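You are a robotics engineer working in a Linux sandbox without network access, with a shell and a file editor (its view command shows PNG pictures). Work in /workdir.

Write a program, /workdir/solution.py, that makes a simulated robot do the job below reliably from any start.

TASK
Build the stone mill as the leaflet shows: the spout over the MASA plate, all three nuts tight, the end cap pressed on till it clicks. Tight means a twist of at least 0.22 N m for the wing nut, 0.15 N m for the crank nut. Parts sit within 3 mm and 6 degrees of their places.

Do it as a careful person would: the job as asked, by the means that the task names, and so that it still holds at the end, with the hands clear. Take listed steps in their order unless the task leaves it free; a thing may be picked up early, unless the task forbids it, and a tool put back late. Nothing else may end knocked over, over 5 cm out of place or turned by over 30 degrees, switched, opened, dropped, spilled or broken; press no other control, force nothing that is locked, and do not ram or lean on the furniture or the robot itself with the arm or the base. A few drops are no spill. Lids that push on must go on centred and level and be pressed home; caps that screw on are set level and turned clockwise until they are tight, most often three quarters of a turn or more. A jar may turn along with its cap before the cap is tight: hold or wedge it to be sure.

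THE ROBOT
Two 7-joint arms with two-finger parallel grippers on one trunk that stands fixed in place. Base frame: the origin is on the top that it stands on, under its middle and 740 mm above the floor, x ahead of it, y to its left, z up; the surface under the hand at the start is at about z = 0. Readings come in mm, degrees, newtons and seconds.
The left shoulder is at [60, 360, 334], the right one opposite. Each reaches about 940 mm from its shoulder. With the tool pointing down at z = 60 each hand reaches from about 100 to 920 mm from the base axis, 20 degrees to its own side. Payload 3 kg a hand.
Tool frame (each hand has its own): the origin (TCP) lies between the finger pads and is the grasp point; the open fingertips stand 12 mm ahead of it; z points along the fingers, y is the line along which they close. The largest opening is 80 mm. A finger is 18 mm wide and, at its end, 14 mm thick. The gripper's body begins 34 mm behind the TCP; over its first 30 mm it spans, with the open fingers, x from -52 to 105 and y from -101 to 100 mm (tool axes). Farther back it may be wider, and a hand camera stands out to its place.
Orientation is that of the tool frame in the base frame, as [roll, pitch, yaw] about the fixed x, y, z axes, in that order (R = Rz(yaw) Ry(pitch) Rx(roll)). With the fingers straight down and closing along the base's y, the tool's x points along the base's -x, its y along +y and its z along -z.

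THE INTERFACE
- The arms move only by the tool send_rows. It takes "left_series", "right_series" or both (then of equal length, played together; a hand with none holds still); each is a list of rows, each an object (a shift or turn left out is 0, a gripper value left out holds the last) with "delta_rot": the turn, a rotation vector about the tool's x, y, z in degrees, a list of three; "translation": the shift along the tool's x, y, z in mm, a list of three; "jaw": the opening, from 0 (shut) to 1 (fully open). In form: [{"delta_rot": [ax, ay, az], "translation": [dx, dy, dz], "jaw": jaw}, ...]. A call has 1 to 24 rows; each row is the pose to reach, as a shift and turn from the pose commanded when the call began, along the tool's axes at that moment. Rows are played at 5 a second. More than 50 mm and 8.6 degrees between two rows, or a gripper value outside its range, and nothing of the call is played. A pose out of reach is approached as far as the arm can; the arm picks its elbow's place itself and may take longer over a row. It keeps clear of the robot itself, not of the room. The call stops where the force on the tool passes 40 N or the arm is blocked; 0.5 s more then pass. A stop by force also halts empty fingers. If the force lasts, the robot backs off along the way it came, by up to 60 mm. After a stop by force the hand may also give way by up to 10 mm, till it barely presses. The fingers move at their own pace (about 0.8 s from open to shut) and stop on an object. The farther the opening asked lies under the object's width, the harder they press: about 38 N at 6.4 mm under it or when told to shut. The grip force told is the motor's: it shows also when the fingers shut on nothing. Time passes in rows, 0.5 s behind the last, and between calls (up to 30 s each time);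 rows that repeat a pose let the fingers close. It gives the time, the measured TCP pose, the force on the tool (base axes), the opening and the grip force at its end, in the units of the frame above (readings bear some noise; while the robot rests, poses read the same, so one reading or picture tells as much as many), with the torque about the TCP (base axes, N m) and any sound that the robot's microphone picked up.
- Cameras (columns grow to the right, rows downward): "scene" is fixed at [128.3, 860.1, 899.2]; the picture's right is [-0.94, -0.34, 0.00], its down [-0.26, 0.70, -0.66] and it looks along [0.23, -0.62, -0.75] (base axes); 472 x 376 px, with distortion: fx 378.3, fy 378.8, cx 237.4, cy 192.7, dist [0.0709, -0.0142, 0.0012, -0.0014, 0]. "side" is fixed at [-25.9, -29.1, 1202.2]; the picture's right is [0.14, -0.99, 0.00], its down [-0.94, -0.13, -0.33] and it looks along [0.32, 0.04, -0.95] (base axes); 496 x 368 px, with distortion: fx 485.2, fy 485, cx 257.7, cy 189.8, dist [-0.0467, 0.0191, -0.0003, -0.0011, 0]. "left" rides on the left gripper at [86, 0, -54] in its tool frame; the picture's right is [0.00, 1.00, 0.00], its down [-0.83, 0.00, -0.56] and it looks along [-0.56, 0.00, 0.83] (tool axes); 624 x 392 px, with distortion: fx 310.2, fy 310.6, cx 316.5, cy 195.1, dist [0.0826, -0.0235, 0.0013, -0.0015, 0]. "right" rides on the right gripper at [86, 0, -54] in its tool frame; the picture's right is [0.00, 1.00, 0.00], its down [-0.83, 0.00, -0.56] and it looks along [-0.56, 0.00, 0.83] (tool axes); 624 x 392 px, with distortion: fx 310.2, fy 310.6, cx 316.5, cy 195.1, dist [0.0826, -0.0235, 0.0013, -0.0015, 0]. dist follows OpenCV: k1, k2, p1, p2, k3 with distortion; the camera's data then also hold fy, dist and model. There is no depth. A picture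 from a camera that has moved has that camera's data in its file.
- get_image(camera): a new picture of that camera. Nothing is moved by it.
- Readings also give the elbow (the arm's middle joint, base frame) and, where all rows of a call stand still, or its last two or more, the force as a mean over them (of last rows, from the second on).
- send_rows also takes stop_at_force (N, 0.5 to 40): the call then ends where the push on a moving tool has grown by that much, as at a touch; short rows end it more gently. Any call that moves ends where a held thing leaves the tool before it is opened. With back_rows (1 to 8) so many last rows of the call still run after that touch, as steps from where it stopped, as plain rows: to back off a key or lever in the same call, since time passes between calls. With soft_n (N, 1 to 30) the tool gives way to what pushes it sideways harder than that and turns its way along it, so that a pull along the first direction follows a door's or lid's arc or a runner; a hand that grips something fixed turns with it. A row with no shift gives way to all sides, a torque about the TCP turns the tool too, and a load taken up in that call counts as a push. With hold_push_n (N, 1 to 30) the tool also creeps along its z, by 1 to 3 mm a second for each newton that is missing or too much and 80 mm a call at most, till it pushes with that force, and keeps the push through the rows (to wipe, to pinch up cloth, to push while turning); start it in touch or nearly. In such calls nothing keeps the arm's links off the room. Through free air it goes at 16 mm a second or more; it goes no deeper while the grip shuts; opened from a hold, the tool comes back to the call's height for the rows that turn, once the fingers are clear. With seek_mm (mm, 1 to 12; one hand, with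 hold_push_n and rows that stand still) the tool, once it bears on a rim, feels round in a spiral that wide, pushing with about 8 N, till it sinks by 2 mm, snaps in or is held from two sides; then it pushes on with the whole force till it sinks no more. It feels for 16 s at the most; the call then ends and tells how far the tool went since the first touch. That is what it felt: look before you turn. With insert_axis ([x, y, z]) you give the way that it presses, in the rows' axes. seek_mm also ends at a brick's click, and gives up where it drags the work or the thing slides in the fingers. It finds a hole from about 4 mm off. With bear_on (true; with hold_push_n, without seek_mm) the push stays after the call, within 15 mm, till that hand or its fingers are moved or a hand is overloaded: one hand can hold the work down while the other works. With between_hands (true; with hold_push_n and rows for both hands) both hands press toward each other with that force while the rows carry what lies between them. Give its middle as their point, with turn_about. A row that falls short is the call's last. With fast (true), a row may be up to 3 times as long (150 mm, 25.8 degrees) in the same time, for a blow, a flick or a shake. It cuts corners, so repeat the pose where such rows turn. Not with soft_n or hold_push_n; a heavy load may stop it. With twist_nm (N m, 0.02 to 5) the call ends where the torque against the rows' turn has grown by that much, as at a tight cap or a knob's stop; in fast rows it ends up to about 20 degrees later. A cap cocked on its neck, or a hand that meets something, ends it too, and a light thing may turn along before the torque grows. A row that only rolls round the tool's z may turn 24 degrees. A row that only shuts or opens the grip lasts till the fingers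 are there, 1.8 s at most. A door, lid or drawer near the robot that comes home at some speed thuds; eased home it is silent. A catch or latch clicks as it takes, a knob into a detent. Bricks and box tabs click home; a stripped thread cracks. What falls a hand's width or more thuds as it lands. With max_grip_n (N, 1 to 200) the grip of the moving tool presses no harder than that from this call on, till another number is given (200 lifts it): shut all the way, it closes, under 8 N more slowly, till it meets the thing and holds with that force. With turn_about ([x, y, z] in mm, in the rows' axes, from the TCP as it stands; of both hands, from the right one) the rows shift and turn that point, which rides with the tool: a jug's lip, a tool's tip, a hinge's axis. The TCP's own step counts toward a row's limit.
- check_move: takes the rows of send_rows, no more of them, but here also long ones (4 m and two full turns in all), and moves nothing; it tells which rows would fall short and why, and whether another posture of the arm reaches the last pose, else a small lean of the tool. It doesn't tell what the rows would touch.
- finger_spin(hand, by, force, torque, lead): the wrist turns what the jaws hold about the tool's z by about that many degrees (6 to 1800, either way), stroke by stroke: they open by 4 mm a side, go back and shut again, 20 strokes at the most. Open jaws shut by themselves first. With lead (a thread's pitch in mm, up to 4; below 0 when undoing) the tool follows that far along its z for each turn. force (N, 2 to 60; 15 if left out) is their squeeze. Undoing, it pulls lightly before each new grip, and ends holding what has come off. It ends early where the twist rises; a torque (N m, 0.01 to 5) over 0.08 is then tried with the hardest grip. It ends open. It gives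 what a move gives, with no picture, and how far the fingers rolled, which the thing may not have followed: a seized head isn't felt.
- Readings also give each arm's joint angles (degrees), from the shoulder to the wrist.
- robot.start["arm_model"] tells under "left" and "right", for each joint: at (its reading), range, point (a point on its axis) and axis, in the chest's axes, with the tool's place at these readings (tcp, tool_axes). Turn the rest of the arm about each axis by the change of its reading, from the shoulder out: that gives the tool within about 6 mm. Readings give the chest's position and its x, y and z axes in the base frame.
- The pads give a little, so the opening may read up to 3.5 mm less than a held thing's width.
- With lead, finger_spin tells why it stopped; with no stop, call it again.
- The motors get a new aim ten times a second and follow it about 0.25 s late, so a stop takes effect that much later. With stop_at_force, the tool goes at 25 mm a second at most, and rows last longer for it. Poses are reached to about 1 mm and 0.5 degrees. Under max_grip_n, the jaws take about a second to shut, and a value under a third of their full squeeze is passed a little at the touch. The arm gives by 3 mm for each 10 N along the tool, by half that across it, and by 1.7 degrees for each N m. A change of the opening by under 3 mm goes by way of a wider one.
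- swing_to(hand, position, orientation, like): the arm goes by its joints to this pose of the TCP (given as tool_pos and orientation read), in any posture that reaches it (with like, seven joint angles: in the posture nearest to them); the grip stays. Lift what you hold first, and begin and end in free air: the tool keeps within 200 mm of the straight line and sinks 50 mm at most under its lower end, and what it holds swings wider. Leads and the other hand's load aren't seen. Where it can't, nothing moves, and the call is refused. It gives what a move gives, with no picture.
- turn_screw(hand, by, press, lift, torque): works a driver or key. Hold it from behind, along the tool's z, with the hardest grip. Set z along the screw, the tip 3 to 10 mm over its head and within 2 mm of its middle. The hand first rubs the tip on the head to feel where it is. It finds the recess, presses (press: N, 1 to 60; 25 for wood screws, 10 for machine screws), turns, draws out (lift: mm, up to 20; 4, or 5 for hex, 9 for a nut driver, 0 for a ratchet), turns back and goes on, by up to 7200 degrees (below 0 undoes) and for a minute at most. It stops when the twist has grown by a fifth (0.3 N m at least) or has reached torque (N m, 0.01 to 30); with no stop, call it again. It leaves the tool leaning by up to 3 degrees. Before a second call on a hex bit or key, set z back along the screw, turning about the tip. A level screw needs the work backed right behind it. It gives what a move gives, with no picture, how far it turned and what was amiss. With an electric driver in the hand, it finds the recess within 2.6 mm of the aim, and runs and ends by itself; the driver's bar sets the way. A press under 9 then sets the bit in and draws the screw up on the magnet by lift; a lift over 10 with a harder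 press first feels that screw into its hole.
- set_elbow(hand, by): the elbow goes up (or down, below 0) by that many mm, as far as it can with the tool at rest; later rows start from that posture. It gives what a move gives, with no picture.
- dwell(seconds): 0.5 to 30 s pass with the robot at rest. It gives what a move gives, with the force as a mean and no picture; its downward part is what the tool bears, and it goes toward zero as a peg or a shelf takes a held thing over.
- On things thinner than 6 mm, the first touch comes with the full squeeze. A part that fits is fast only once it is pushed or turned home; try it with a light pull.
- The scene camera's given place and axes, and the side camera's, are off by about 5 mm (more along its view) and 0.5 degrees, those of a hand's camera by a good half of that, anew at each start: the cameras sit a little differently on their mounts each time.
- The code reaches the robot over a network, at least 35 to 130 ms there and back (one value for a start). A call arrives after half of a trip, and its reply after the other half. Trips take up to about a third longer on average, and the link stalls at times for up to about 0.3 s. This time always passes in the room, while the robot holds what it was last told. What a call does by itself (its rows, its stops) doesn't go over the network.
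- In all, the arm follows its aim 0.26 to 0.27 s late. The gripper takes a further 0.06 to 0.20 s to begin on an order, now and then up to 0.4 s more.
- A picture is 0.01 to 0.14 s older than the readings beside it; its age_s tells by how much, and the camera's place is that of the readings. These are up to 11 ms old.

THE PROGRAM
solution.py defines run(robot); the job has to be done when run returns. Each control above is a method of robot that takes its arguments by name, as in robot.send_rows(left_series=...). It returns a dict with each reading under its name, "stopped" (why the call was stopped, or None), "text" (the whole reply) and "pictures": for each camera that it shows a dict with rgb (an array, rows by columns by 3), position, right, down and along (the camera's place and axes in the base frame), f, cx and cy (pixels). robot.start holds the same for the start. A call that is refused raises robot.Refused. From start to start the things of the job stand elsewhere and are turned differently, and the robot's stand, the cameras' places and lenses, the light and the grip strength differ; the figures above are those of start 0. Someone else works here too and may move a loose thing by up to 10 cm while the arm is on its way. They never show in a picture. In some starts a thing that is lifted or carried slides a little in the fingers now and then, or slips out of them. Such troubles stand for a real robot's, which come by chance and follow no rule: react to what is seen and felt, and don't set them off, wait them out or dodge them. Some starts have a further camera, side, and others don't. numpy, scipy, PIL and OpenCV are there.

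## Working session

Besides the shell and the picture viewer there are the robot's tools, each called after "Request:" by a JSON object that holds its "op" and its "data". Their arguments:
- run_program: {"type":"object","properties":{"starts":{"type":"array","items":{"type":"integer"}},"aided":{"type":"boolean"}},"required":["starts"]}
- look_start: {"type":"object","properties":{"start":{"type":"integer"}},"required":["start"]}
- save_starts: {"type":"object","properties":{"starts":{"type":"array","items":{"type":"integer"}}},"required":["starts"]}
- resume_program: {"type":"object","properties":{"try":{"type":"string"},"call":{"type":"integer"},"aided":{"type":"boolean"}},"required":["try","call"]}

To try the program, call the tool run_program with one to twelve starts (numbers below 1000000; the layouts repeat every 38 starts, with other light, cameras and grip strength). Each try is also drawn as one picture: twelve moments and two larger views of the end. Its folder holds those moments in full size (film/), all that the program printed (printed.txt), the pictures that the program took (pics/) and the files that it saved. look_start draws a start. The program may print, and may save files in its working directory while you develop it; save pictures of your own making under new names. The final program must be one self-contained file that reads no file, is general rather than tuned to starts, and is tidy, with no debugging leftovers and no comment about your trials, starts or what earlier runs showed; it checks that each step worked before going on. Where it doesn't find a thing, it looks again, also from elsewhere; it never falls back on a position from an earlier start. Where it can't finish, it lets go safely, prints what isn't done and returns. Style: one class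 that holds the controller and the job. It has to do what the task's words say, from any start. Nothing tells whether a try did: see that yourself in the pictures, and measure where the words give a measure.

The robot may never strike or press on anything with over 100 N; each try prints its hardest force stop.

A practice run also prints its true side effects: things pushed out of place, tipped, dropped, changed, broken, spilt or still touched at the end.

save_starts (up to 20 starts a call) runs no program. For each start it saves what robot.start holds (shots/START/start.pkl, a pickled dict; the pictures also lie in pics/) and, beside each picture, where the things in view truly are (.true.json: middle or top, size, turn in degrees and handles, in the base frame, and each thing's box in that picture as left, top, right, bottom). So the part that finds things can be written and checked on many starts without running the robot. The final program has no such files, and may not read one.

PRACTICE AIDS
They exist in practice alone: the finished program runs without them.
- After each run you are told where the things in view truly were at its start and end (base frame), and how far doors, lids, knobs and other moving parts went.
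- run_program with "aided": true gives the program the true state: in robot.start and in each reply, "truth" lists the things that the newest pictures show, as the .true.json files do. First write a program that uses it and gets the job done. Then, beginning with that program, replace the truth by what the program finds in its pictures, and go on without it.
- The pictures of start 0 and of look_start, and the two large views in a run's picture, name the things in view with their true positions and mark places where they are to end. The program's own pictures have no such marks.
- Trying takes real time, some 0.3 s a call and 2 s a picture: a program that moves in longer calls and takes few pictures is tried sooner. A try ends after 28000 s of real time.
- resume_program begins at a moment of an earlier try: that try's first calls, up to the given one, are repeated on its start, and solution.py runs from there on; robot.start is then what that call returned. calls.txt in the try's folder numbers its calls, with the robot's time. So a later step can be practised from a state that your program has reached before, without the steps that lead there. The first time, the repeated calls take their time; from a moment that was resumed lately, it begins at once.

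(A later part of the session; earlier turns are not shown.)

```bash
cd /workdir; cat src/a_geom.py src/b_parts.py
```

```text
"""Builds the stone mill of the leaflet with two arms and their hand cameras.

Lengths are in mm, angles in degrees, poses are 4x4 matrices in the base frame.
A part's own frame has z along its hole and its origin in its underside.
"""
from itertools import product
from types import SimpleNamespace as Record

import cv2
import numpy as np
from scipy import ndimage
from scipy.sparse.csgraph import dijkstra
from scipy.spatial.transform import Rotation

inv, norm = np.linalg.inv, np.linalg.norm


# ---------------------------------------------------------------- poses

def shift(x=0.0, y=0.0, z=0.0):
    pose = np.eye(4)
    pose[:3, 3] = x, y, z
    return pose


def turn(x=0.0, y=0.0, z=0.0):
    """The pose turned by a rotation vector."""
    pose = np.eye(4)
    pose[:3, :3] = Rotation.from_rotvec([x, y, z], degrees=True).as_matrix()
    return pose


def twist(six):
    return shift(*six[:3]) @ turn(*six[3:6])


def untwist(pose):
    return np.r_[pose[:3, 3], Rotation.from_matrix(pose[:3, :3]).as_rotvec(degrees=True)]


def apply(pose, points):
    return np.asarray(points, float) @ pose[:3, :3].T + pose[:3, 3]


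def unit(vectors):
    return vectors / np.maximum(norm(vectors, axis=-1, keepdims=True), 1e-9)


def yaw_of(pose):
    return np.degrees(np.arctan2(pose[1, 0], pose[0, 0]))


def tilt_of(pose):
    return np.degrees(np.arccos(np.clip(pose[2, 2], -1, 1)))


def wrap(angle, period=360.0):
    return (angle + period / 2) % period - period / 2


def raised(pose, height):
    return shift(z=height) @ pose


def between(start, end, share):
    return start @ twist(share * untwist(inv(start) @ end))


DOWN = turn(y=180)
MOUNT = shift(86, 0, -54) @ turn(z=90) @ turn(x=-34.23)


# ---------------------------------------------------------------- solids

def loft(sections, y=0.0, hole=False):
    """A solid through sections (z, x of the middle, half length, half width, radius)."""
    return Record(sections=np.array(sections, float), y=y, hole=hole)


def lathe(profile, x=0.0, y=0.0, hole=False):
    """A round solid through (z, radius) pairs."""
    return loft([(z, x, 0, 0, r) for z, r in profile], y, hole)


def square(profile, hole=False):
    """A square solid through (z, half side) pairs."""
    return loft([(z, 0, h, h, 0) for z, h in profile], 0.0, hole)


def block(xs, ys, zs, hole=False):
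    section = (np.mean(xs), np.ptp(xs) / 2, np.ptp(ys) / 2, 0)
    return loft([(z, *section) for z in zs], np.mean(ys), hole)


def solid(*lofts):
    """A shape made by adding and cutting away the lofts in turn."""
    corners = []
    for piece in lofts:
        z, x, hx, hy, r = piece.sections.T
        if not piece.hole:
            corners += [(min(x - hx - r), piece.y - max(hy + r), z[0]),
                        (max(x + hx + r), piece.y + max(hy + r), z[-1])]
    low, high = np.min(corners, 0), np.max(corners, 0)
    return Record(lofts=lofts, low=low, high=high, middle=(low + high) / 2, edges=None)


def loft_distance(piece, points):
    zs, xs, hxs, hys, rs = piece.sections.T
    z = points[..., 2]
    a = np.abs(points[..., 0] - np.interp(z, zs, xs)) - np.interp(z, zs, hxs)
    b = np.abs(points[..., 1] - piece.y) - np.interp(z, zs, hys)
    side = (np.hypot(np.maximum(a, 0), np.maximum(b, 0)) + np.minimum(np.maximum(a, b), 0)
            - np.interp(z, zs, rs))
    slopes = (np.abs(np.diff(hxs + rs)) + np.abs(np.diff(xs))) / np.diff(zs)
    if slopes.any():
        segment = np.clip(np.searchsorted(zs, z) - 1, 0, len(slopes) - 1)
        side = side / np.hypot(1, np.minimum(slopes, 1.5))[segment]
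    ends = np.maximum(zs[0] - z, z - zs[-1])
    return np.hypot(np.maximum(side, 0), np.maximum(ends, 0)) + np.minimum(np.maximum(side, ends), 0)


def distance(shape, points):
    """Signed distance of points, given in the shape's frame, from its surface."""
    result = np.inf
    for piece in shape.lofts:
        gap = loft_distance(piece, points)
        result = np.maximum(result, -gap) if piece.hole else np.minimum(result, gap)
    return result


def body_distance(bodies, points, reach):
    """Distance of points from the nearest (shape, pose); exact only up to reach."""
    result = np.full(points.shape[:-1], 1e3)
    for shape, pose in bodies:
        local = (points - pose[:3, 3]) @ pose[:3, :3]
        near = np.maximum(shape.low - local, local - shape.high).max(-1) < reach
        if near.any():
            result[near] = np.minimum(result[near], distance(shape, local[near]))
    return result


def row_of_balls(start, end, radius, spacing=None):
    start, end = np.array(start, float), np.array(end, float)
    count = int(np.ceil(norm(end - start) / (spacing or radius))) + 1
    return np.c_[np.linspace(start, end, count), np.full(count, radius)]


# ---------------------------------------------------------------- the parts

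def bore(profile, make=lathe, through=True):
    """A hole that opens upward and, if through, downward too."""
    (low, first), (high, last) = profile[0], profile[-1]
    return make([(low - 20, first)] * through + list(profile) + [(high + 20, last)], hole=True)


def post(y):
    return [lathe([(18, 15.7), (21.5, 15.7), (29, 9), (133, 8.7), (136.4, 10.8), (140, 10.8)], y=y),
            lathe([(140, 3.9), (164, 3.9), (165, 3.1)], y=y)]


def wing(side):
    return loft([(3.2, side * 7.5, 1.5, 2, 0), (11.3, side * 11.5, 5.5, 2, 0), (14.8, side * 13, 5, 2, 0),
                 (20.7, side * 15.3, 2.5, 2, 0)])


POST_Y = 112
BASE = solid(block((-85, 85), (-135, 135), (0, 18)), square([(18, 16), (31, 16)]), square([(31, 14.8), (34, 14.8)]),
             *post(POST_Y), *post(-POST_Y), bore([(4, 6.35), (31, 6.35)], through=False), bore([(31, 7.4), (34, 7.4)], through=False),
             *[lathe([(18, 5.5), (19, 5.3)], x, y) for x, y in product((-68, 68), (-118, 118))])
TROUGH = solid(lathe([(0, 79.6), (24, 79.6)]), block((-108, -70), (-21, 21), (0, 24)),
               bore([(3.5, 76.6), (24, 76.6)], through=False), block((-130, -60), (-18, 18), (3.5, 24, 44), hole=True),
               bore([(0, 16.5), (3.5, 16.5)], square))
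BED = solid(lathe([(0, 55.1), (30.2, 55.1)]), bore([(0, 16.7), (30.2, 16.7)], square))
SPINDLE = solid(lathe([(0, 4.5), (2.5, 6), (49, 6)]), square([(49, 6), (122, 6), (124, 5)]), lathe([(124, 6), (162, 6)]),
                square([(162, 4.2), (178, 4.2)]), lathe([(178, 3), (190, 3)]))
RUNNER = solid(lathe([(0, 55), (22.7, 55), (25.9, 49.1), (26.7, 26)]), lathe([(26, 25.9), (42.4, 25.9), (43.6, 24)]),
               bore([(0, 21), (43.6, 21)]), block((-21.5, 21.5), (-4.9, 4.9), (2, 11.4)), square([(2, 10.4), (11.5, 10.4)]),
               bore([(2, 7.2), (11.5, 7.2)], square))
WORM = solid(lathe([(0, 12.2), (45, 12.2)]), lathe([(45, 11), (50, 11)]), bore([(0, 6.65), (50, 6.65)], square))
HOPPER = solid(lathe([(0, 29.5), (18.5, 29.5), (50, 58.9), (54, 58.9)]), bore([(0, 26.3), (18.5, 26.3), (50, 54.4), (54, 54.4)]))
BRIDGE = solid(block((-125.5, 125.5), (-13, 13), (0, 12)), lathe([(0, 21), (12, 21)]), bore([(0, 9.1), (12, 9.1)]),
               *[lathe([(z, 4.1) for z in (-20, 0, 12, 32)], x, hole=True) for x in (-POST_Y, POST_Y)])
BUSH = solid(lathe([(0, 7.8), (2.5, 7.8)]), lathe([(2.5, 9), (13, 9)]), lathe([(13, 14), (22, 14)]), bore([(0, 6.2), (22, 6.2)]))
WING_NUT = solid(lathe([(0, 8.9), (12, 7.55)]), wing(1), wing(-1), bore([(0, 4.1), (12, 4.1)]))
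CRANK_ARM = 75.5
CRANK = solid(lathe([(0, 12), (18, 12)]), block((-CRANK_ARM, 0), (-8, 8), (0, 9.3)),
              lathe([(0, 12), (9.3, 12)], -CRANK_ARM), lathe([(9.3, 3.75), (73.3, 3.75)], -CRANK_ARM),
              bore([(0, 4.5), (18, 4.5)], square))
CRANK_NUT = solid(lathe([(0, 8.5), (5.5, 8.5)]), lathe([(5.5, 13), (16, 13)]), bore([(0, 3), (16, 3)]))
GRIP = solid(lathe([(0, 10.5), (8, 12.6), (28, 13.8), (47, 12.3), (55.3, 10.5)]), bore([(0, 5), (55.3, 5)]))
CAP = solid(lathe([(0, 8.4), (1.2, 9.4), (13.6, 9.4), (15.8, 5.7)]))
LEAFLET = solid(block((-96, 96), (-210, 210), (0, 3)), loft([(0, -94, 2, 210, 0), (265, 56, 2, 210, 0)]),
                loft([(0, 0, 90, 185, 0), (200, 25, 5, 185, 0)]))
SPINDLE_FOOT = 4.0
UNSEEN = solid(block((150, 900), (-1200, 1400), (0, 280)))
ORDER = ("trough", "bed stone", "spindle", "runner stone", "feed worm", "hopper", "bridge", "bush", "first wing nut",
         "second wing nut", "crank", "crank nut", "grip", "end cap")
KEEP_FREE = solid(block((-150, 110), (-135, 135), (0, 50)))
```

```bash
cd /workdir; cat src/c_arm.py src/f_kinds.py
```

```text
# ---------------------------------------------------------------- the arms

def hand_balls():
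    """Balls (x, y, z, radius) in the tool frame that fill the gripper without its fingers."""
    rows = [row_of_balls((x, -92, -39), (x, 92, -39), 5, 7) for x in (-14, 0, 14)]
    rows += [row_of_balls((0, -81, -56), (0, 81, -56), 21, 14),
             row_of_balls((0, -77, -78), (0, 77, -78), 25, 20),
             row_of_balls((0, -75, -104), (0, 75, -104), 28, 30),
             row_of_balls((0, 0, -95), (0, 0, -95), 33),
             row_of_balls((0, -76, -130), (0, 76, -130), 24, 40),
             row_of_balls((0, 0, -135), (0, 0, -245), 49, 22),
             row_of_balls((30, 0, -94), (76, 0, -75), 5, 6),
             row_of_balls((87, 0, -66), (87, 0, -66), 16)]
    rows += [row_of_balls((x, -10, z), (x, 10, z), 4, 7)
             for x, z in ((72, -66), (83, -60), (93, -53), (101, -67), (-47, -46), (-47, -58),
                          (-47, -68), (-47, -77), (-36, -46))]
    return np.vstack(rows)


def finger_balls():
    """Balls in the tool frame that fill both fingers when they are shut."""
    tip = [(x, y, z, 3) for x, y, z in product((-6, 0, 6), (3, 11), (TIP - 3, 3, -3))]
    shank = [(x, y, z, 5.5) for x in (-4.5, 4.5) for y, z in ((13, -10), (17, -17), (20, -24), (20, -31))]
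    return np.vstack([tip + shank, np.array(tip + shank) * (1, -1, 1, 1)])


TIP = 12.0
READY = (-15.0, 0.0, 115.0, 0.0, 80.0)
HAND_BALLS, FINGER_BALLS = hand_balls(), finger_balls()


def placed_fingers(poses, openings):
    spread = np.sign(FINGER_BALLS[:, 1:2]) * poses[:, None, :3, 1] * np.reshape(openings, (-1, 1, 1)) / 2
    return placed_balls(poses, FINGER_BALLS) + spread


def make_arm(model, chest):
    """The arm's chain and balls round its links, from the robot's own description."""
    points = apply(chest, model["point"])
    axes = unit(np.array(model["axis"]) @ chest[:3, :3].T)
    tool = np.eye(4)
    tool[:3, :3] = Rotation.from_matrix(np.array(model["tool_axes"]).T).as_matrix()
    tool[:3, 3] = model["tcp"]
    shoulder, upper, elbow, wrist = points[0], points[2], points[3], points[4]
    fore = axes[4] * np.sign(axes[4] @ (wrist - elbow))
    strap = -np.sign(shoulder[1]) * axes[5]
    links = [(1, row_of_balls(shoulder - 65 * axes[1], shoulder + 65 * axes[1], 66)),
             (1, row_of_balls(between_points(shoulder, upper, 0.3), upper, 64)),
             (3, row_of_balls(elbow - 55 * axes[3], elbow + 55 * axes[3], 62)),
             (3, row_of_balls(wrist - 350 * fore, wrist - 200 * fore, 60, 50)),
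             (4, row_of_balls(wrist - 160 * fore + 55 * strap, wrist - 50 * fore + 88 * strap, 44, 37)),
             (4, row_of_balls(wrist, wrist + 80 * strap, 56, 40))]
    return Record(at=np.array(model["at"]), limits=np.array(model["range"]).T, points=points, axes=axes,
                  cross=np.cross(np.eye(3), axes[:, None]), tool=chest @ tool, shoulder=shoulder,
                  side=np.sign(shoulder[1]), balls=np.vstack([b for _, b in links]),
                  ball_link=np.concatenate([[k] * len(b) for k, b in links]))


def between_points(start, end, share):
    return start + share * (end - start)


def link_motions(arm, joints):
    """How far each link has moved from its described place: (n, 7, 4, 4) for joints (n, 7)."""
    angle = np.radians(joints - arm.at)[..., None, None]
    rotation = np.eye(3) + np.sin(angle) * arm.cross + (1 - np.cos(angle)) * (arm.cross @ arm.cross)
    motions = np.tile(np.eye(4), (len(joints), 7, 1, 1))
    motions[..., :3, :3] = rotation
    motions[..., :3, 3] = arm.points - (rotation @ arm.points[..., None])[..., 0]
    for k in range(1, 7):
        motions[:, k] = motions[:, k - 1] @ motions[:, k]
    return motions


def tool_poses(arm, joints):
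    return link_motions(arm, np.atleast_2d(joints))[:, 6] @ arm.tool


def placed_balls(poses, balls):
    """Middles (n, m, 3) of balls that ride with each of the poses."""
    return balls[:, :3] @ poses[:, :3, :3].transpose(0, 2, 1) + poses[:, None, :3, 3]


def link_balls(arm, joints):
    motions = link_motions(arm, joints)[:, arm.ball_link]
    return (motions[..., :3, :3] @ arm.balls[:, :3, None])[..., 0] + motions[..., :3, 3]


def joint_room(arm, joints):
    return np.minimum(joints - arm.limits[0], arm.limits[1] - joints)


def solve_joints(arm, goals, seeds, rounds=25, comfort=0.0):
    """Joints near the seeds that reach the goal poses, and whether they do."""
    joints = np.array(seeds, float)
    for step in range(rounds + 1):
        motions = link_motions(arm, joints)
        tool = motions[:, 6] @ arm.tool
        twists = Rotation.from_matrix(goals[:, :3, :3] @ tool[:, :3, :3].transpose(0, 2, 1)).as_rotvec()
        error = np.c_[(goals[:, :3, 3] - tool[:, :3, 3]) / 300, twists]
        if step == rounds:
            return joints, norm(error, axis=1) < 0.003
        axes = (motions[..., :3, :3] @ arm.axes[..., None])[..., 0]
        points = (motions[..., :3, :3] @ arm.points[..., None])[..., 0] + motions[..., :3, 3]
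        rates = np.concatenate([np.cross(axes, tool[:, None, :3, 3] - points) / 300, axes], 2)
        jacobian = rates.transpose(0, 2, 1)
        push = np.radians(np.maximum(25 + arm.limits[0] - joints, 0) - np.maximum(25 + joints - arm.limits[1], 0))
        push *= comfort * (step < rounds - 4)
        error -= (jacobian @ push[..., None])[..., 0]
        damping = (1e-4 + 0.03 * (error ** 2).sum(1))[:, None, None] * np.eye(6)
        change = (rates @ np.linalg.solve(jacobian @ rates + damping, error[..., None]))[..., 0] + push
        change *= np.minimum(1, 0.5 / np.maximum(np.abs(change).max(1, keepdims=True), 1e-9))
        joints = np.clip(joints + np.degrees(change), arm.limits[0] + 2, arm.limits[1] - 2)


def posture_seeds(arm, goals):
    """First guesses (n, k, 7) of the joints for each goal, with the elbow and the wrist in several places."""
    wrist = goals[:, :3, 3] - 207 * goals[:, :3, 2] - arm.shoulder
    bearing = -arm.side * np.degrees(np.arctan2(wrist[:, 1], wrist[:, 0]))
    lean = np.interp(norm(wrist[:, :2], axis=1), (200, 450, 750), (-10, 10, 60))
    bend = np.interp(norm(wrist, axis=1), (250, 500, 720), (165, 120, 50))
    seeds = []
    for swivel, roll in ((0, 0), (0, 70), (0, -70), (55, 0), (-55, 0), (55, 90), (-55, -90), (-90, 70), (90, -70)):
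        seed = np.c_[bearing - 0.7 * swivel, lean + 0.25 * abs(swivel), 0 * lean + swivel, bend,
                     0 * lean + roll, 0 * lean + 60, 0 * lean - 45]
        rest = inv(tool_poses(arm, seed)) @ goals
        spin = np.degrees(np.arctan2(rest[:, 1, 0] - rest[:, 0, 1], rest[:, 0, 0] + rest[:, 1, 1]))
        seed[:, 6] += spin * np.sign(arm.axes[6] @ arm.tool[:3, 2])
        seeds.append(np.clip(seed, arm.limits[0] + 10, arm.limits[1] - 10))
    return np.stack(seeds, 1)


def posture_cost(arm, joints):
    """Low for a posture with a raised elbow and room at every joint."""
    cramped = (np.maximum(22 - joint_room(arm, joints), 0) ** 2).sum(-1) / 100
    return (cramped + (joints[..., 2] / 90) ** 2 + (joints[..., 4] / 110) ** 2
            + (np.maximum(45 - joints[..., 3], 0) / 12) ** 2 + (np.minimum(joints[..., 1], 0) / 60) ** 2)


HAND_HULL = np.vstack([row_of_balls((0, -70, -70), (0, 70, -70), 42, 35), row_of_balls((0, -35, -8), (0, 35, -8), 25, 35),
                       row_of_balls((0, 0, -135), (0, 0, -245), 50, 55), row_of_balls((0, -70, -125), (0, 70, -125), 32, 140),
                       row_of_balls((87, 0, -66), (87, 0, -66), 22)])
POLE = solid(lathe([(0, 52), (85, 52)]), block((-115, 58), (-28, 28), (85, 118)),
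             loft([(110, 0, 0, 0, 22), (850, -165, 0, 0, 22)]), block((-200, -70), (-70, 70), (830, 940)))
PEDESTAL = solid(lathe([(0, 76), (60, 70), (140, 58), (280, 58)]),
                 loft([(0, -70, 55, 65, 30), (90, -45, 35, 35, 30), (140, -10, 20, 20, 30)]))


def ball_gaps(middles, radii, other_middles, other_radii):
    """The least gap between two sets of balls, for each of n placings."""
    apart = norm(middles[:, :, None] - other_middles[:, None], axis=-1)
    return (apart - radii[:, None] - other_radii).min((1, 2))


# ---------------------------------------------------------------- the kinds of parts and how to hold them

def pinch(point, azimuth, lean, width, cost=0.0, spare=16, roll=0.0, exact=True):
    """A grasp in a part's frame. The fingers close across the azimuth; a positive lean lifts the camera.

    A grasp that is not exact serves only to move the part about on the table.
    """
    pose = shift(*point) @ turn(z=azimuth) @ turn(x=roll) @ turn(y=lean) @ DOWN
    return Record(pose=pose, width=width, opening=min(width + spare, 80), cost=cost, exact=exact)


def over(floor, lean):
    """The height of the tool when its leaning fingertips are just over a floor."""
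    return floor + TIP * np.cos(np.radians(lean)) + 9 * abs(np.sin(np.radians(lean)))


def round_pinches(floor, width, leans, exact_leans, step=15, x=0, cost=0.0):
    return [pinch((x, 0, over(floor, lean)), azimuth, lean, width, cost + abs(lean) / 25, exact=lean in exact_leans)
            for azimuth, lean in product(range(0, 360, step), leans)]


def turned(grasp, angle):
    return Record(**{**vars(grasp), "pose": turn(z=angle) @ grasp.pose})


def filling(shape):
    """Balls that cover the shape, for keeping it clear of things while it is carried."""
    step = np.clip(norm(shape.high - shape.low) / 14, 5, 13)
    axes = [np.linspace(low + 2, high - 2, int((high - low) / step) + 2) for low, high in zip(shape.low, shape.high)]
    points = np.array(list(product(*axes)))
    points = points[distance(shape, points) < 0.45 * step]
    return np.c_[points, np.full(len(points), 0.4 * step)]


def kind(shape, colours, level, period, grasps, outline_period=None, rest=np.eye(4)):
    """level is the height at which it shows best; period is the turn that leaves it as it was, 0 if any does."""
    return Record(shape=shape, colours=colours, level=level, period=period, grasps=grasps, rest=rest,
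                  balls=filling(shape), outline_period=period if outline_period is None else outline_period)


SIDES = (0, 180)
LEANS = (0, 20, -20, 40, -40, 55)
KINDS = {
    "trough": kind(TROUGH, (GREY,), 12, 360, [
        turned(pinch((0, 78.1, over(5.5, lean)), side, lean, 3, abs(lean) / 20, 24), angle)
        for angle, side, lean in product(range(120, 421, 10), SIDES, (0, 20, -20))]),
    "runner stone": kind(RUNNER, (GREY, RED), 26, 90, round_pinches(29, 52, (42, 62), (42, 62), 5, cost=-1.5) + round_pinches(29, 52, (0, 20), ()), 0),
    "bed stone": kind(BED, (GREY,), 26, 90, [
        turned(pinch((0, 35.5, over(14.5, lean)), side, lean, 38, abs(lean) / 15, 14), angle)
        for angle, side, lean in product(range(0, 360, 90), SIDES, (0, 12, -12))], 0),
    "hopper": kind(HOPPER, (GREY,), 42, 0, [
        turned(pinch((0, 52.5, 48), side, lean, 3, abs(lean) / 20, 50, 39 if side else -39), angle)
        for angle, side, lean in product(range(0, 360, 15), SIDES, (0, 20, -20))]),
    "bridge": kind(BRIDGE, (RED,), 12, 180, [
        pinch((x, 0, over(1, lean)), side, lean, 26, abs(lean) / 30 + abs(x) / 40)
        for x, side, lean in product((-55, -45, -35, 35, 45, 55), SIDES, (0, 15, -15, 30, -30))]),
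    "spindle": kind(SPINDLE, (GREY,), 12, 90, [
        turned(pinch((np.sign(lean) * (over(1, 90 - abs(lean)) - 6), 0, z), 0, lean, 12, (z > 125) + abs(lean) / 60), angle)
        for angle, z, lean in product(range(0, 360, 90), (108, 143), (-90, -75, -60, -48, 68, 78, 90))],
        360, shift(-95, 0, 6) @ turn(y=90)),
    "crank": kind(CRANK, (RED,), 12, 360, [
        pinch((x, 0, over(floor, lean)), side, lean, width, abs(lean) / 25 + (x == 0) / 2)
        for (x, floor, width), side, lean in product(((-30, 1, 16), (0, 3, 24)), SIDES, LEANS)]
        + round_pinches(42, 7.6, LEANS, (), 30, -CRANK_ARM, 2)),
    "feed worm": kind(WORM, (GREY,), 42, 90, round_pinches(30, 25, (44, 56), (44, 56), 5, cost=-1.5) + round_pinches(24, 25, LEANS, ()), 0),
    "grip": kind(GRIP, (HANDLE,), 42, 0, round_pinches(28, 26, LEANS, (0, 20, -20))),
    "bush": kind(BUSH, (BRASS, GLARE), 12, 0, round_pinches(12.5, 28, LEANS, (0,))),
    "crank nut": kind(CRANK_NUT, (BRASS, GLARE), 12, 0, round_pinches(5, 26, LEANS, (0,))),
    "wing nut": kind(WING_NUT, (GREY,), 12, 180, round_pinches(2, 17, LEANS, (0,), 180) + [
        turned(grasp, 90) for grasp in round_pinches(6, 36, LEANS, (), 180, cost=1)]),
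    "end cap": kind(CAP, (GREY,), 12, 0, round_pinches(2, 19, LEANS, (0,))),
}

for name, sort in KINDS.items():
    sort.catch = {"trough": 1.6, "bed stone": 1.6, "spindle": 2.0, "hopper": 1.6}.get(name, 1.0)
    sort.square = {"trough": 16, "bed stone": 16, "runner stone": 6, "feed worm": 6, "crank": 5, "bridge": 112}.get(name, 0)
    sort.short = {"runner stone": 7, "feed worm": 6}.get(name, 0)


def like_poses(pose, sort):
    """The poses in which a part of this kind looks and fits the same."""
    return [pose @ turn(z=angle) for angle in range(0, 360, sort.period or 30)]
```

```bash
cd /workdir; cat src/m_motion.py
```

```text
# ---------------------------------------------------------------- the controller and the job

Trouble = RuntimeError


class MillBuilder:
    HANDS = ("left", "right")

    def __init__(self, robot):
        self.robot = robot
        self.state = dict(robot.start)
        chest = shift(*self.state["chest position"])
        chest[:3, :3] = Rotation.from_matrix(np.array(self.state["chest axes"]).T).as_matrix()
        self.arms = {hand: make_arm(self.state["arm_model"][hand], chest) for hand in self.HANDS}
        self.stand = [(POLE, np.eye(4))] + [(PEDESTAL, shift(*arm.shoulder[:2])) for arm in self.arms.values()]
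        self.mount = {hand: np.eye(4) for hand in self.HANDS}
        self.bias = {hand: np.eye(4) for hand in self.HANDS}
        self.aim = {hand: self.reading(hand) for hand in self.HANDS}
        self.load = {hand: None for hand in self.HANDS}
        self.random = np.random.default_rng(0)
        self.parts = {name: self.new_part(name) for name in ORDER}
        self.fixtures, self.clutter, self.wall, self.base = {}, None, 670.0, None

    # ------------------------------------------------------------ readings and single moves

    def call(self, control, **arguments):
        reply = getattr(self.robot, control)(**arguments)
        self.state.update(reply)
        return reply

    def tool(self, hand):
        """The tool's pose, as the hand's camera last bore it out."""
        return self.reading(hand) @ self.bias[hand]

    def reading(self, hand):
        pose = shift(*self.state[hand + "_tool_pos"])
        pose[:3, :3] = Rotation.from_euler("xyz", self.state[hand + "_orientation"], degrees=True).as_matrix()
        return pose

    def joints(self, hand):
        return np.array(self.state[hand + "_joint angles"], float)

    def opening(self, hand):
        return float(self.state[hand + "_opening"])

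    def other(self, hand):
        return self.HANDS[hand == "left"]

    def look(self, hand):
        view = make_view(self.robot.get_image(camera=hand)["pictures"][hand], self.opening(hand))
        view.hand, view.reading = hand, self.reading(hand)
        view.camera = view.told @ self.mount[hand]
        self.bias[hand] = inv(view.reading) @ view.tool
        return view

    def play(self, hand, steps, opening=None, **options):
        """Plays poses given from the commanded pose; returns why the robot stopped, if it did."""
        rows = [dict(translation=six[:3].tolist(), delta_rot=six[3:].tolist()) for six in map(untwist, steps)]
        if opening is not None:
            for row in rows:
                row["jaw"] = float(np.clip(opening / 80, 0, 1))
        stopped = self.call("send_rows", **{hand + "_series": rows}, **options)["stopped"]
        self.expect(hand, None if stopped else self.aim[hand] @ steps[-1])
        return stopped

    def expect(self, hand, aim):
        """Keeps track of the commanded pose, which the arm reaches only to a millimetre or so."""
        held = aim is not None and norm(untwist(inv(aim) @ self.reading(hand))) < 5
        self.aim[hand] = aim if held else self.reading(hand)

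    def follow(self, hand, poses, opening=None, **options):
        """Moves through tool poses, one to a row; returns why the robot stopped, if it did."""
        for first in range(0, len(poses), 24):
            some = np.array(poses[first:first + 24])
            stopped = self.play(hand, inv(self.aim[hand] @ self.bias[hand]) @ some, opening, **options)
            self.check_load(hand)
            if stopped:
                return stopped
            if norm(untwist(inv(self.tool(hand)) @ some[-1])) > 7:
                raise Trouble(f"the {hand} arm fell short of its aim")
        return None

    def glide(self, hand, goal, pace=30.0, opening=None, **options):
        """Moves straight to a pose at so many mm a row."""
        start = self.aim[hand] @ self.bias[hand]
        way = untwist(inv(start) @ goal)
        count = int(np.ceil(max(norm(way[:3]) / pace, norm(way[3:]) / 6, 1)))
        return self.follow(hand, [start @ twist(way * k / count) for k in range(1, count + 1)], opening, **options)

    def check_load(self, hand):
        load = self.load[hand]
        if load and self.opening(hand) < max(load.opening - 6, load.opening / 3):
            load.part.pose, self.load[hand] = self.tool(hand) @ load.pose, None
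            raise Trouble(f"the {load.part.name} slipped out of the fingers")

    def set_jaws(self, hand, opening, **options):
        return self.play(hand, [np.eye(4)], opening, **options)

    # ------------------------------------------------------------ room to move

    def bodies(self, without=()):
        held = [load.part.name for load in self.load.values() if load]
        parts = [(part.shape, part.pose) for name, part in self.parts.items()
                 if part.pose is not None and name not in without and name not in held]
        return parts + list(self.fixtures.values())

    def gaps(self, middles, radii, bodies, floor=0.0):
        """The least gap between balls and the room, for each of n placings."""
        gap = np.minimum(body_distance(bodies, middles, radii + 40), self.wall - middles[..., 0])
        gap = np.minimum(gap, middles[..., 2] - floor)
        if self.clutter:
            cells = np.moveaxis(middles - self.clutter.corner, -1, 0) / self.clutter.cell
            gap = np.minimum(gap, ndimage.map_coordinates(self.clutter.distances, cells, order=1, cval=1e3))
        return np.minimum((gap - radii).min(-1), 40)

    def hand_gaps(self, poses, openings):
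        bodies = self.bodies() + self.stand
        return np.minimum(self.gaps(placed_balls(poses, HAND_BALLS), HAND_BALLS[:, 3], bodies),
                          self.gaps(placed_fingers(poses, openings), FINGER_BALLS[:, 3], bodies))

    def robot_balls(self, hand, joints):
        arm = self.arms[hand]
        middles = np.concatenate([link_balls(arm, joints), placed_balls(tool_poses(arm, joints), HAND_HULL)], 1)
        return middles, np.r_[arm.balls[:, 3], HAND_HULL[:, 3]], np.r_[arm.ball_link, [6] * len(HAND_HULL)]

    def arm_gaps(self, hand, joints, partner=True):
        """The least gap between the arm's links and the room, its own trunk and the other arm."""
        middles, radii, links = self.robot_balls(hand, joints)
        moving, far, trunk = (links > 1) & (links < 6), links > 3, links == 1
        gap = self.gaps(middles[:, moving], radii[moving], self.bodies() + self.stand)
        gap = np.minimum(gap, self.gaps(middles[:, trunk], radii[trunk], self.stand[:1]))
        gap = np.minimum(gap, ball_gaps(middles[:, far], radii[far], middles[:, trunk], radii[trunk]) + 12)
        others, other_radii, other_links = self.robot_balls(self.other(hand), self.joints(self.other(hand))[None])
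        heeded = partner | (np.arange(len(other_radii)) < 3)
        return np.minimum(gap, ball_gaps(middles, radii, others[:, heeded], other_radii[heeded]) - 10)

    def travel_gaps(self, hand, joints):
        poses = tool_poses(self.arms[hand], joints)
        gap = np.minimum(self.arm_gaps(hand, joints), self.hand_gaps(poses, self.opening(hand)))
        load = self.load[hand]
        if load:
            balls = load.part.kind.balls
            middles = placed_balls(poses @ load.pose, balls)
            others, radii, _ = self.robot_balls(self.other(hand), self.joints(self.other(hand))[None])
            gap = np.minimum(gap, self.gaps(middles, balls[:, 3], self.bodies() + self.stand))
            gap = np.minimum(gap, ball_gaps(middles, balls[:, 3], others, radii))
        return gap

    def postures(self, hand, chains, partner=False):
        """The best joints for each chain of poses (n, k, 4, 4) that the arm can follow, and their costs."""
        arm, count = self.arms[hand], len(chains)
        seeds = posture_seeds(arm, chains[:, 0])
        owner = np.repeat(np.arange(count), seeds.shape[1])
        joints, reached = solve_joints(arm, chains[owner, 0], seeds.reshape(-1, 7), comfort=0.5)
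        owner, joints = owner[reached], joints[reached]
        first, cost = joints, np.zeros(len(owner))
        for k in range(chains.shape[1]):
            if not len(owner):
                break
            moved, reached = solve_joints(arm, chains[owner, k], joints, rounds=6 * (k > 0))
            gap = self.arm_gaps(hand, moved, partner)
            cost = np.maximum(cost, posture_cost(arm, moved) + (np.maximum(30 - gap, 0) / 20) ** 2)
            good = reached & (gap > 8) & (joint_room(arm, moved).min(1) > 3) & (np.abs(moved - joints).max(1) < 50)
            owner, joints, first, cost = owner[good], moved[good], first[good], cost[good]
        cost = cost + np.abs(first - self.joints(hand)).sum(1) / 2000
        best, costs = np.zeros((count, 7)), np.full(count, np.inf)
        for k in np.argsort(-cost):
            best[owner[k]], costs[owner[k]] = first[k], cost[k]
        return best, costs

    def plan_path(self, hand, goal):
        """The shortest joint waypoints from here to the goal that keep clear of everything, or None."""
        arm, ends = self.arms[hand], np.array([self.joints(hand), goal])
        end_gaps, nodes, checked = self.travel_gaps(hand, ends), list(ends), {}

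        def free(way):
            needed = np.minimum((end_gaps - 2 + 0.8 * np.abs(way[:, None] - ends).max(2)).min(1), 28)
            return self.travel_gaps(hand, way) > needed

        def passable(i, j):
            if (i, j) not in checked:
                way = np.linspace(nodes[i], nodes[j], int(np.abs(nodes[j] - nodes[i]).max() / 2) + 2)
                checked[i, j] = checked[j, i] = all(free(way[k::4]).all() for k in (2, 0, 1, 3) if k < len(way))
            return checked[i, j]

        if passable(0, 1):
            return [goal]
        fresh, lifted = [], ends
        for height in (70, 150, 240):
            lifted = solve_joints(arm, raised(tool_poses(arm, ends), height), lifted, comfort=0.3)[0]
            fresh += list(lifted)
        bearings = -arm.side * np.degrees(np.arctan2(*(tool_poses(arm, ends)[:, :2, 3] - arm.shoulder[:2]).T[::-1]))
        fresh += [np.r_[bearing, READY, spin] for bearing in (*bearings, 0) for spin in ends[:, 6]]
        for _ in range(6):
            fresh = np.clip(fresh, arm.limits[0] + 4, arm.limits[1] - 4)
            nodes += list(fresh[free(fresh)])
            lengths = norm((np.array(nodes)[:, None] - nodes) * (1, 1, 1, 1, 0.6, 0.6, 0.3), axis=2) + 10
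            for _ in range(120):
                for pair in (pair for pair, good in checked.items() if not good):
                    lengths[pair] = 0
                way, before = [0], dijkstra(lengths, indices=1, return_predecessors=True)[1]
                while before[way[-1]] >= 0:
                    way.append(before[way[-1]])
                if len(way) == 1:
                    break
                if all(passable(i, j) for i, j in zip(way, way[1:])):
                    return [nodes[k] for k in way[1:]]
            fresh = np.array(nodes)[self.random.integers(len(nodes), size=30)] + self.random.normal(0, 18, (30, 7))
        return None

    def swing(self, hand, goal):
        """Goes straight to these joints, in legs so plain that the robot takes that very way; tells if it got there."""
        way = np.linspace(self.joints(hand), goal, int(np.abs(goal - self.joints(hand)).max() / 3) + 2)
        poses = tool_poses(self.arms[hand], way)
        places, at = poses[:, :3, 3], 0
        while at < len(way) - 1:
            end = at + 1
            for k in range(at + 2, len(way)):
                leg = places[at:k + 1]
                if (k - at > (12 if leg[:, 2].min() < 300 else 30) or leg[:, 2].min() < min(leg[0, 2], leg[-1, 2]) - 20
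                        or norm(leg - np.linspace(leg[0], leg[-1], len(leg)), axis=1).max() > 90):
                    break
                end = k
            angles = Rotation.from_matrix(poses[end, :3, :3]).as_euler("xyz", degrees=True)
            try:
                stopped = self.call("swing_to", hand=hand, position=places[end].tolist(), orientation=angles.tolist(),
                                    like=way[end].tolist())["stopped"]
                self.expect(hand, None if stopped else poses[end])
            except self.robot.Refused:
                end = min(end, at + 8)
                fine = tool_poses(self.arms[hand], np.linspace(way[at], way[end], 3 * (end - at) + 1))
                stopped = self.play(hand, inv(fine[0]) @ fine[1:])
            self.check_load(hand)
            if stopped:
                raise Trouble(f"the {hand} arm was stopped on its way: {stopped}")
            if norm(np.subtract(*link_balls(self.arms[hand], np.array([self.joints(hand), way[end]]))), axis=1).max() > 30:
                return False
            at = end
        return True

    def travel(self, hand, goal):
        """Takes the arm to these joints, first sending the other arm away unless it holds something."""
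        if not self.load[self.other(hand)]:
            self.park(self.other(hand))
        pose = tool_poses(self.arms[hand], goal)[0]
        for _ in range(5):
            path = self.plan_path(hand, goal)
            if path is None:
                break
            if all(self.swing(hand, joints) for joints in path) or norm(untwist(inv(self.reading(hand)) @ pose)) < 3:
                return
        raise Trouble(f"there is no free way for the {hand} arm")

    def parked(self, hand):
        return np.abs(self.joints(hand)[:6] - np.r_[-65, READY]).max() < 12

    def park(self, hand):
        """Folds the arm away to its own side."""
        goal = np.r_[-65, READY, np.clip(self.joints(hand)[6], -120, 30)]
        if not self.parked(hand):
            all(self.swing(hand, joints) for joints in self.plan_path(hand, goal) or ())

    def reach(self, hands, choices, costs):
        """Takes the best suited of the hands to the best of several tool poses; returns that hand, if any gets there."""
        choices, ways = np.array(choices), []
        for hand in hands:
            room = self.hand_gaps(choices, self.opening(hand))
            fits = np.flatnonzero(room > 10)
            if len(fits):
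                joints, effort = self.postures(hand, choices[fits, None])
                effort += costs[fits] + (40 - room[fits]) / 20 + np.abs(joints - self.joints(hand)).max(1) / 100
                effort += 0.7 * self.parked(hand) + np.maximum(-self.arms[hand].side * choices[fits, 1, 3], 0) / 150
                ways.append((effort.min(), hand, joints[effort.argmin()]))
        effort, hand, joints = min(ways, key=lambda way: way[0], default=(np.inf, None, None))
        if np.isinf(effort):
            return None
        self.travel(hand, joints)
        return hand
```

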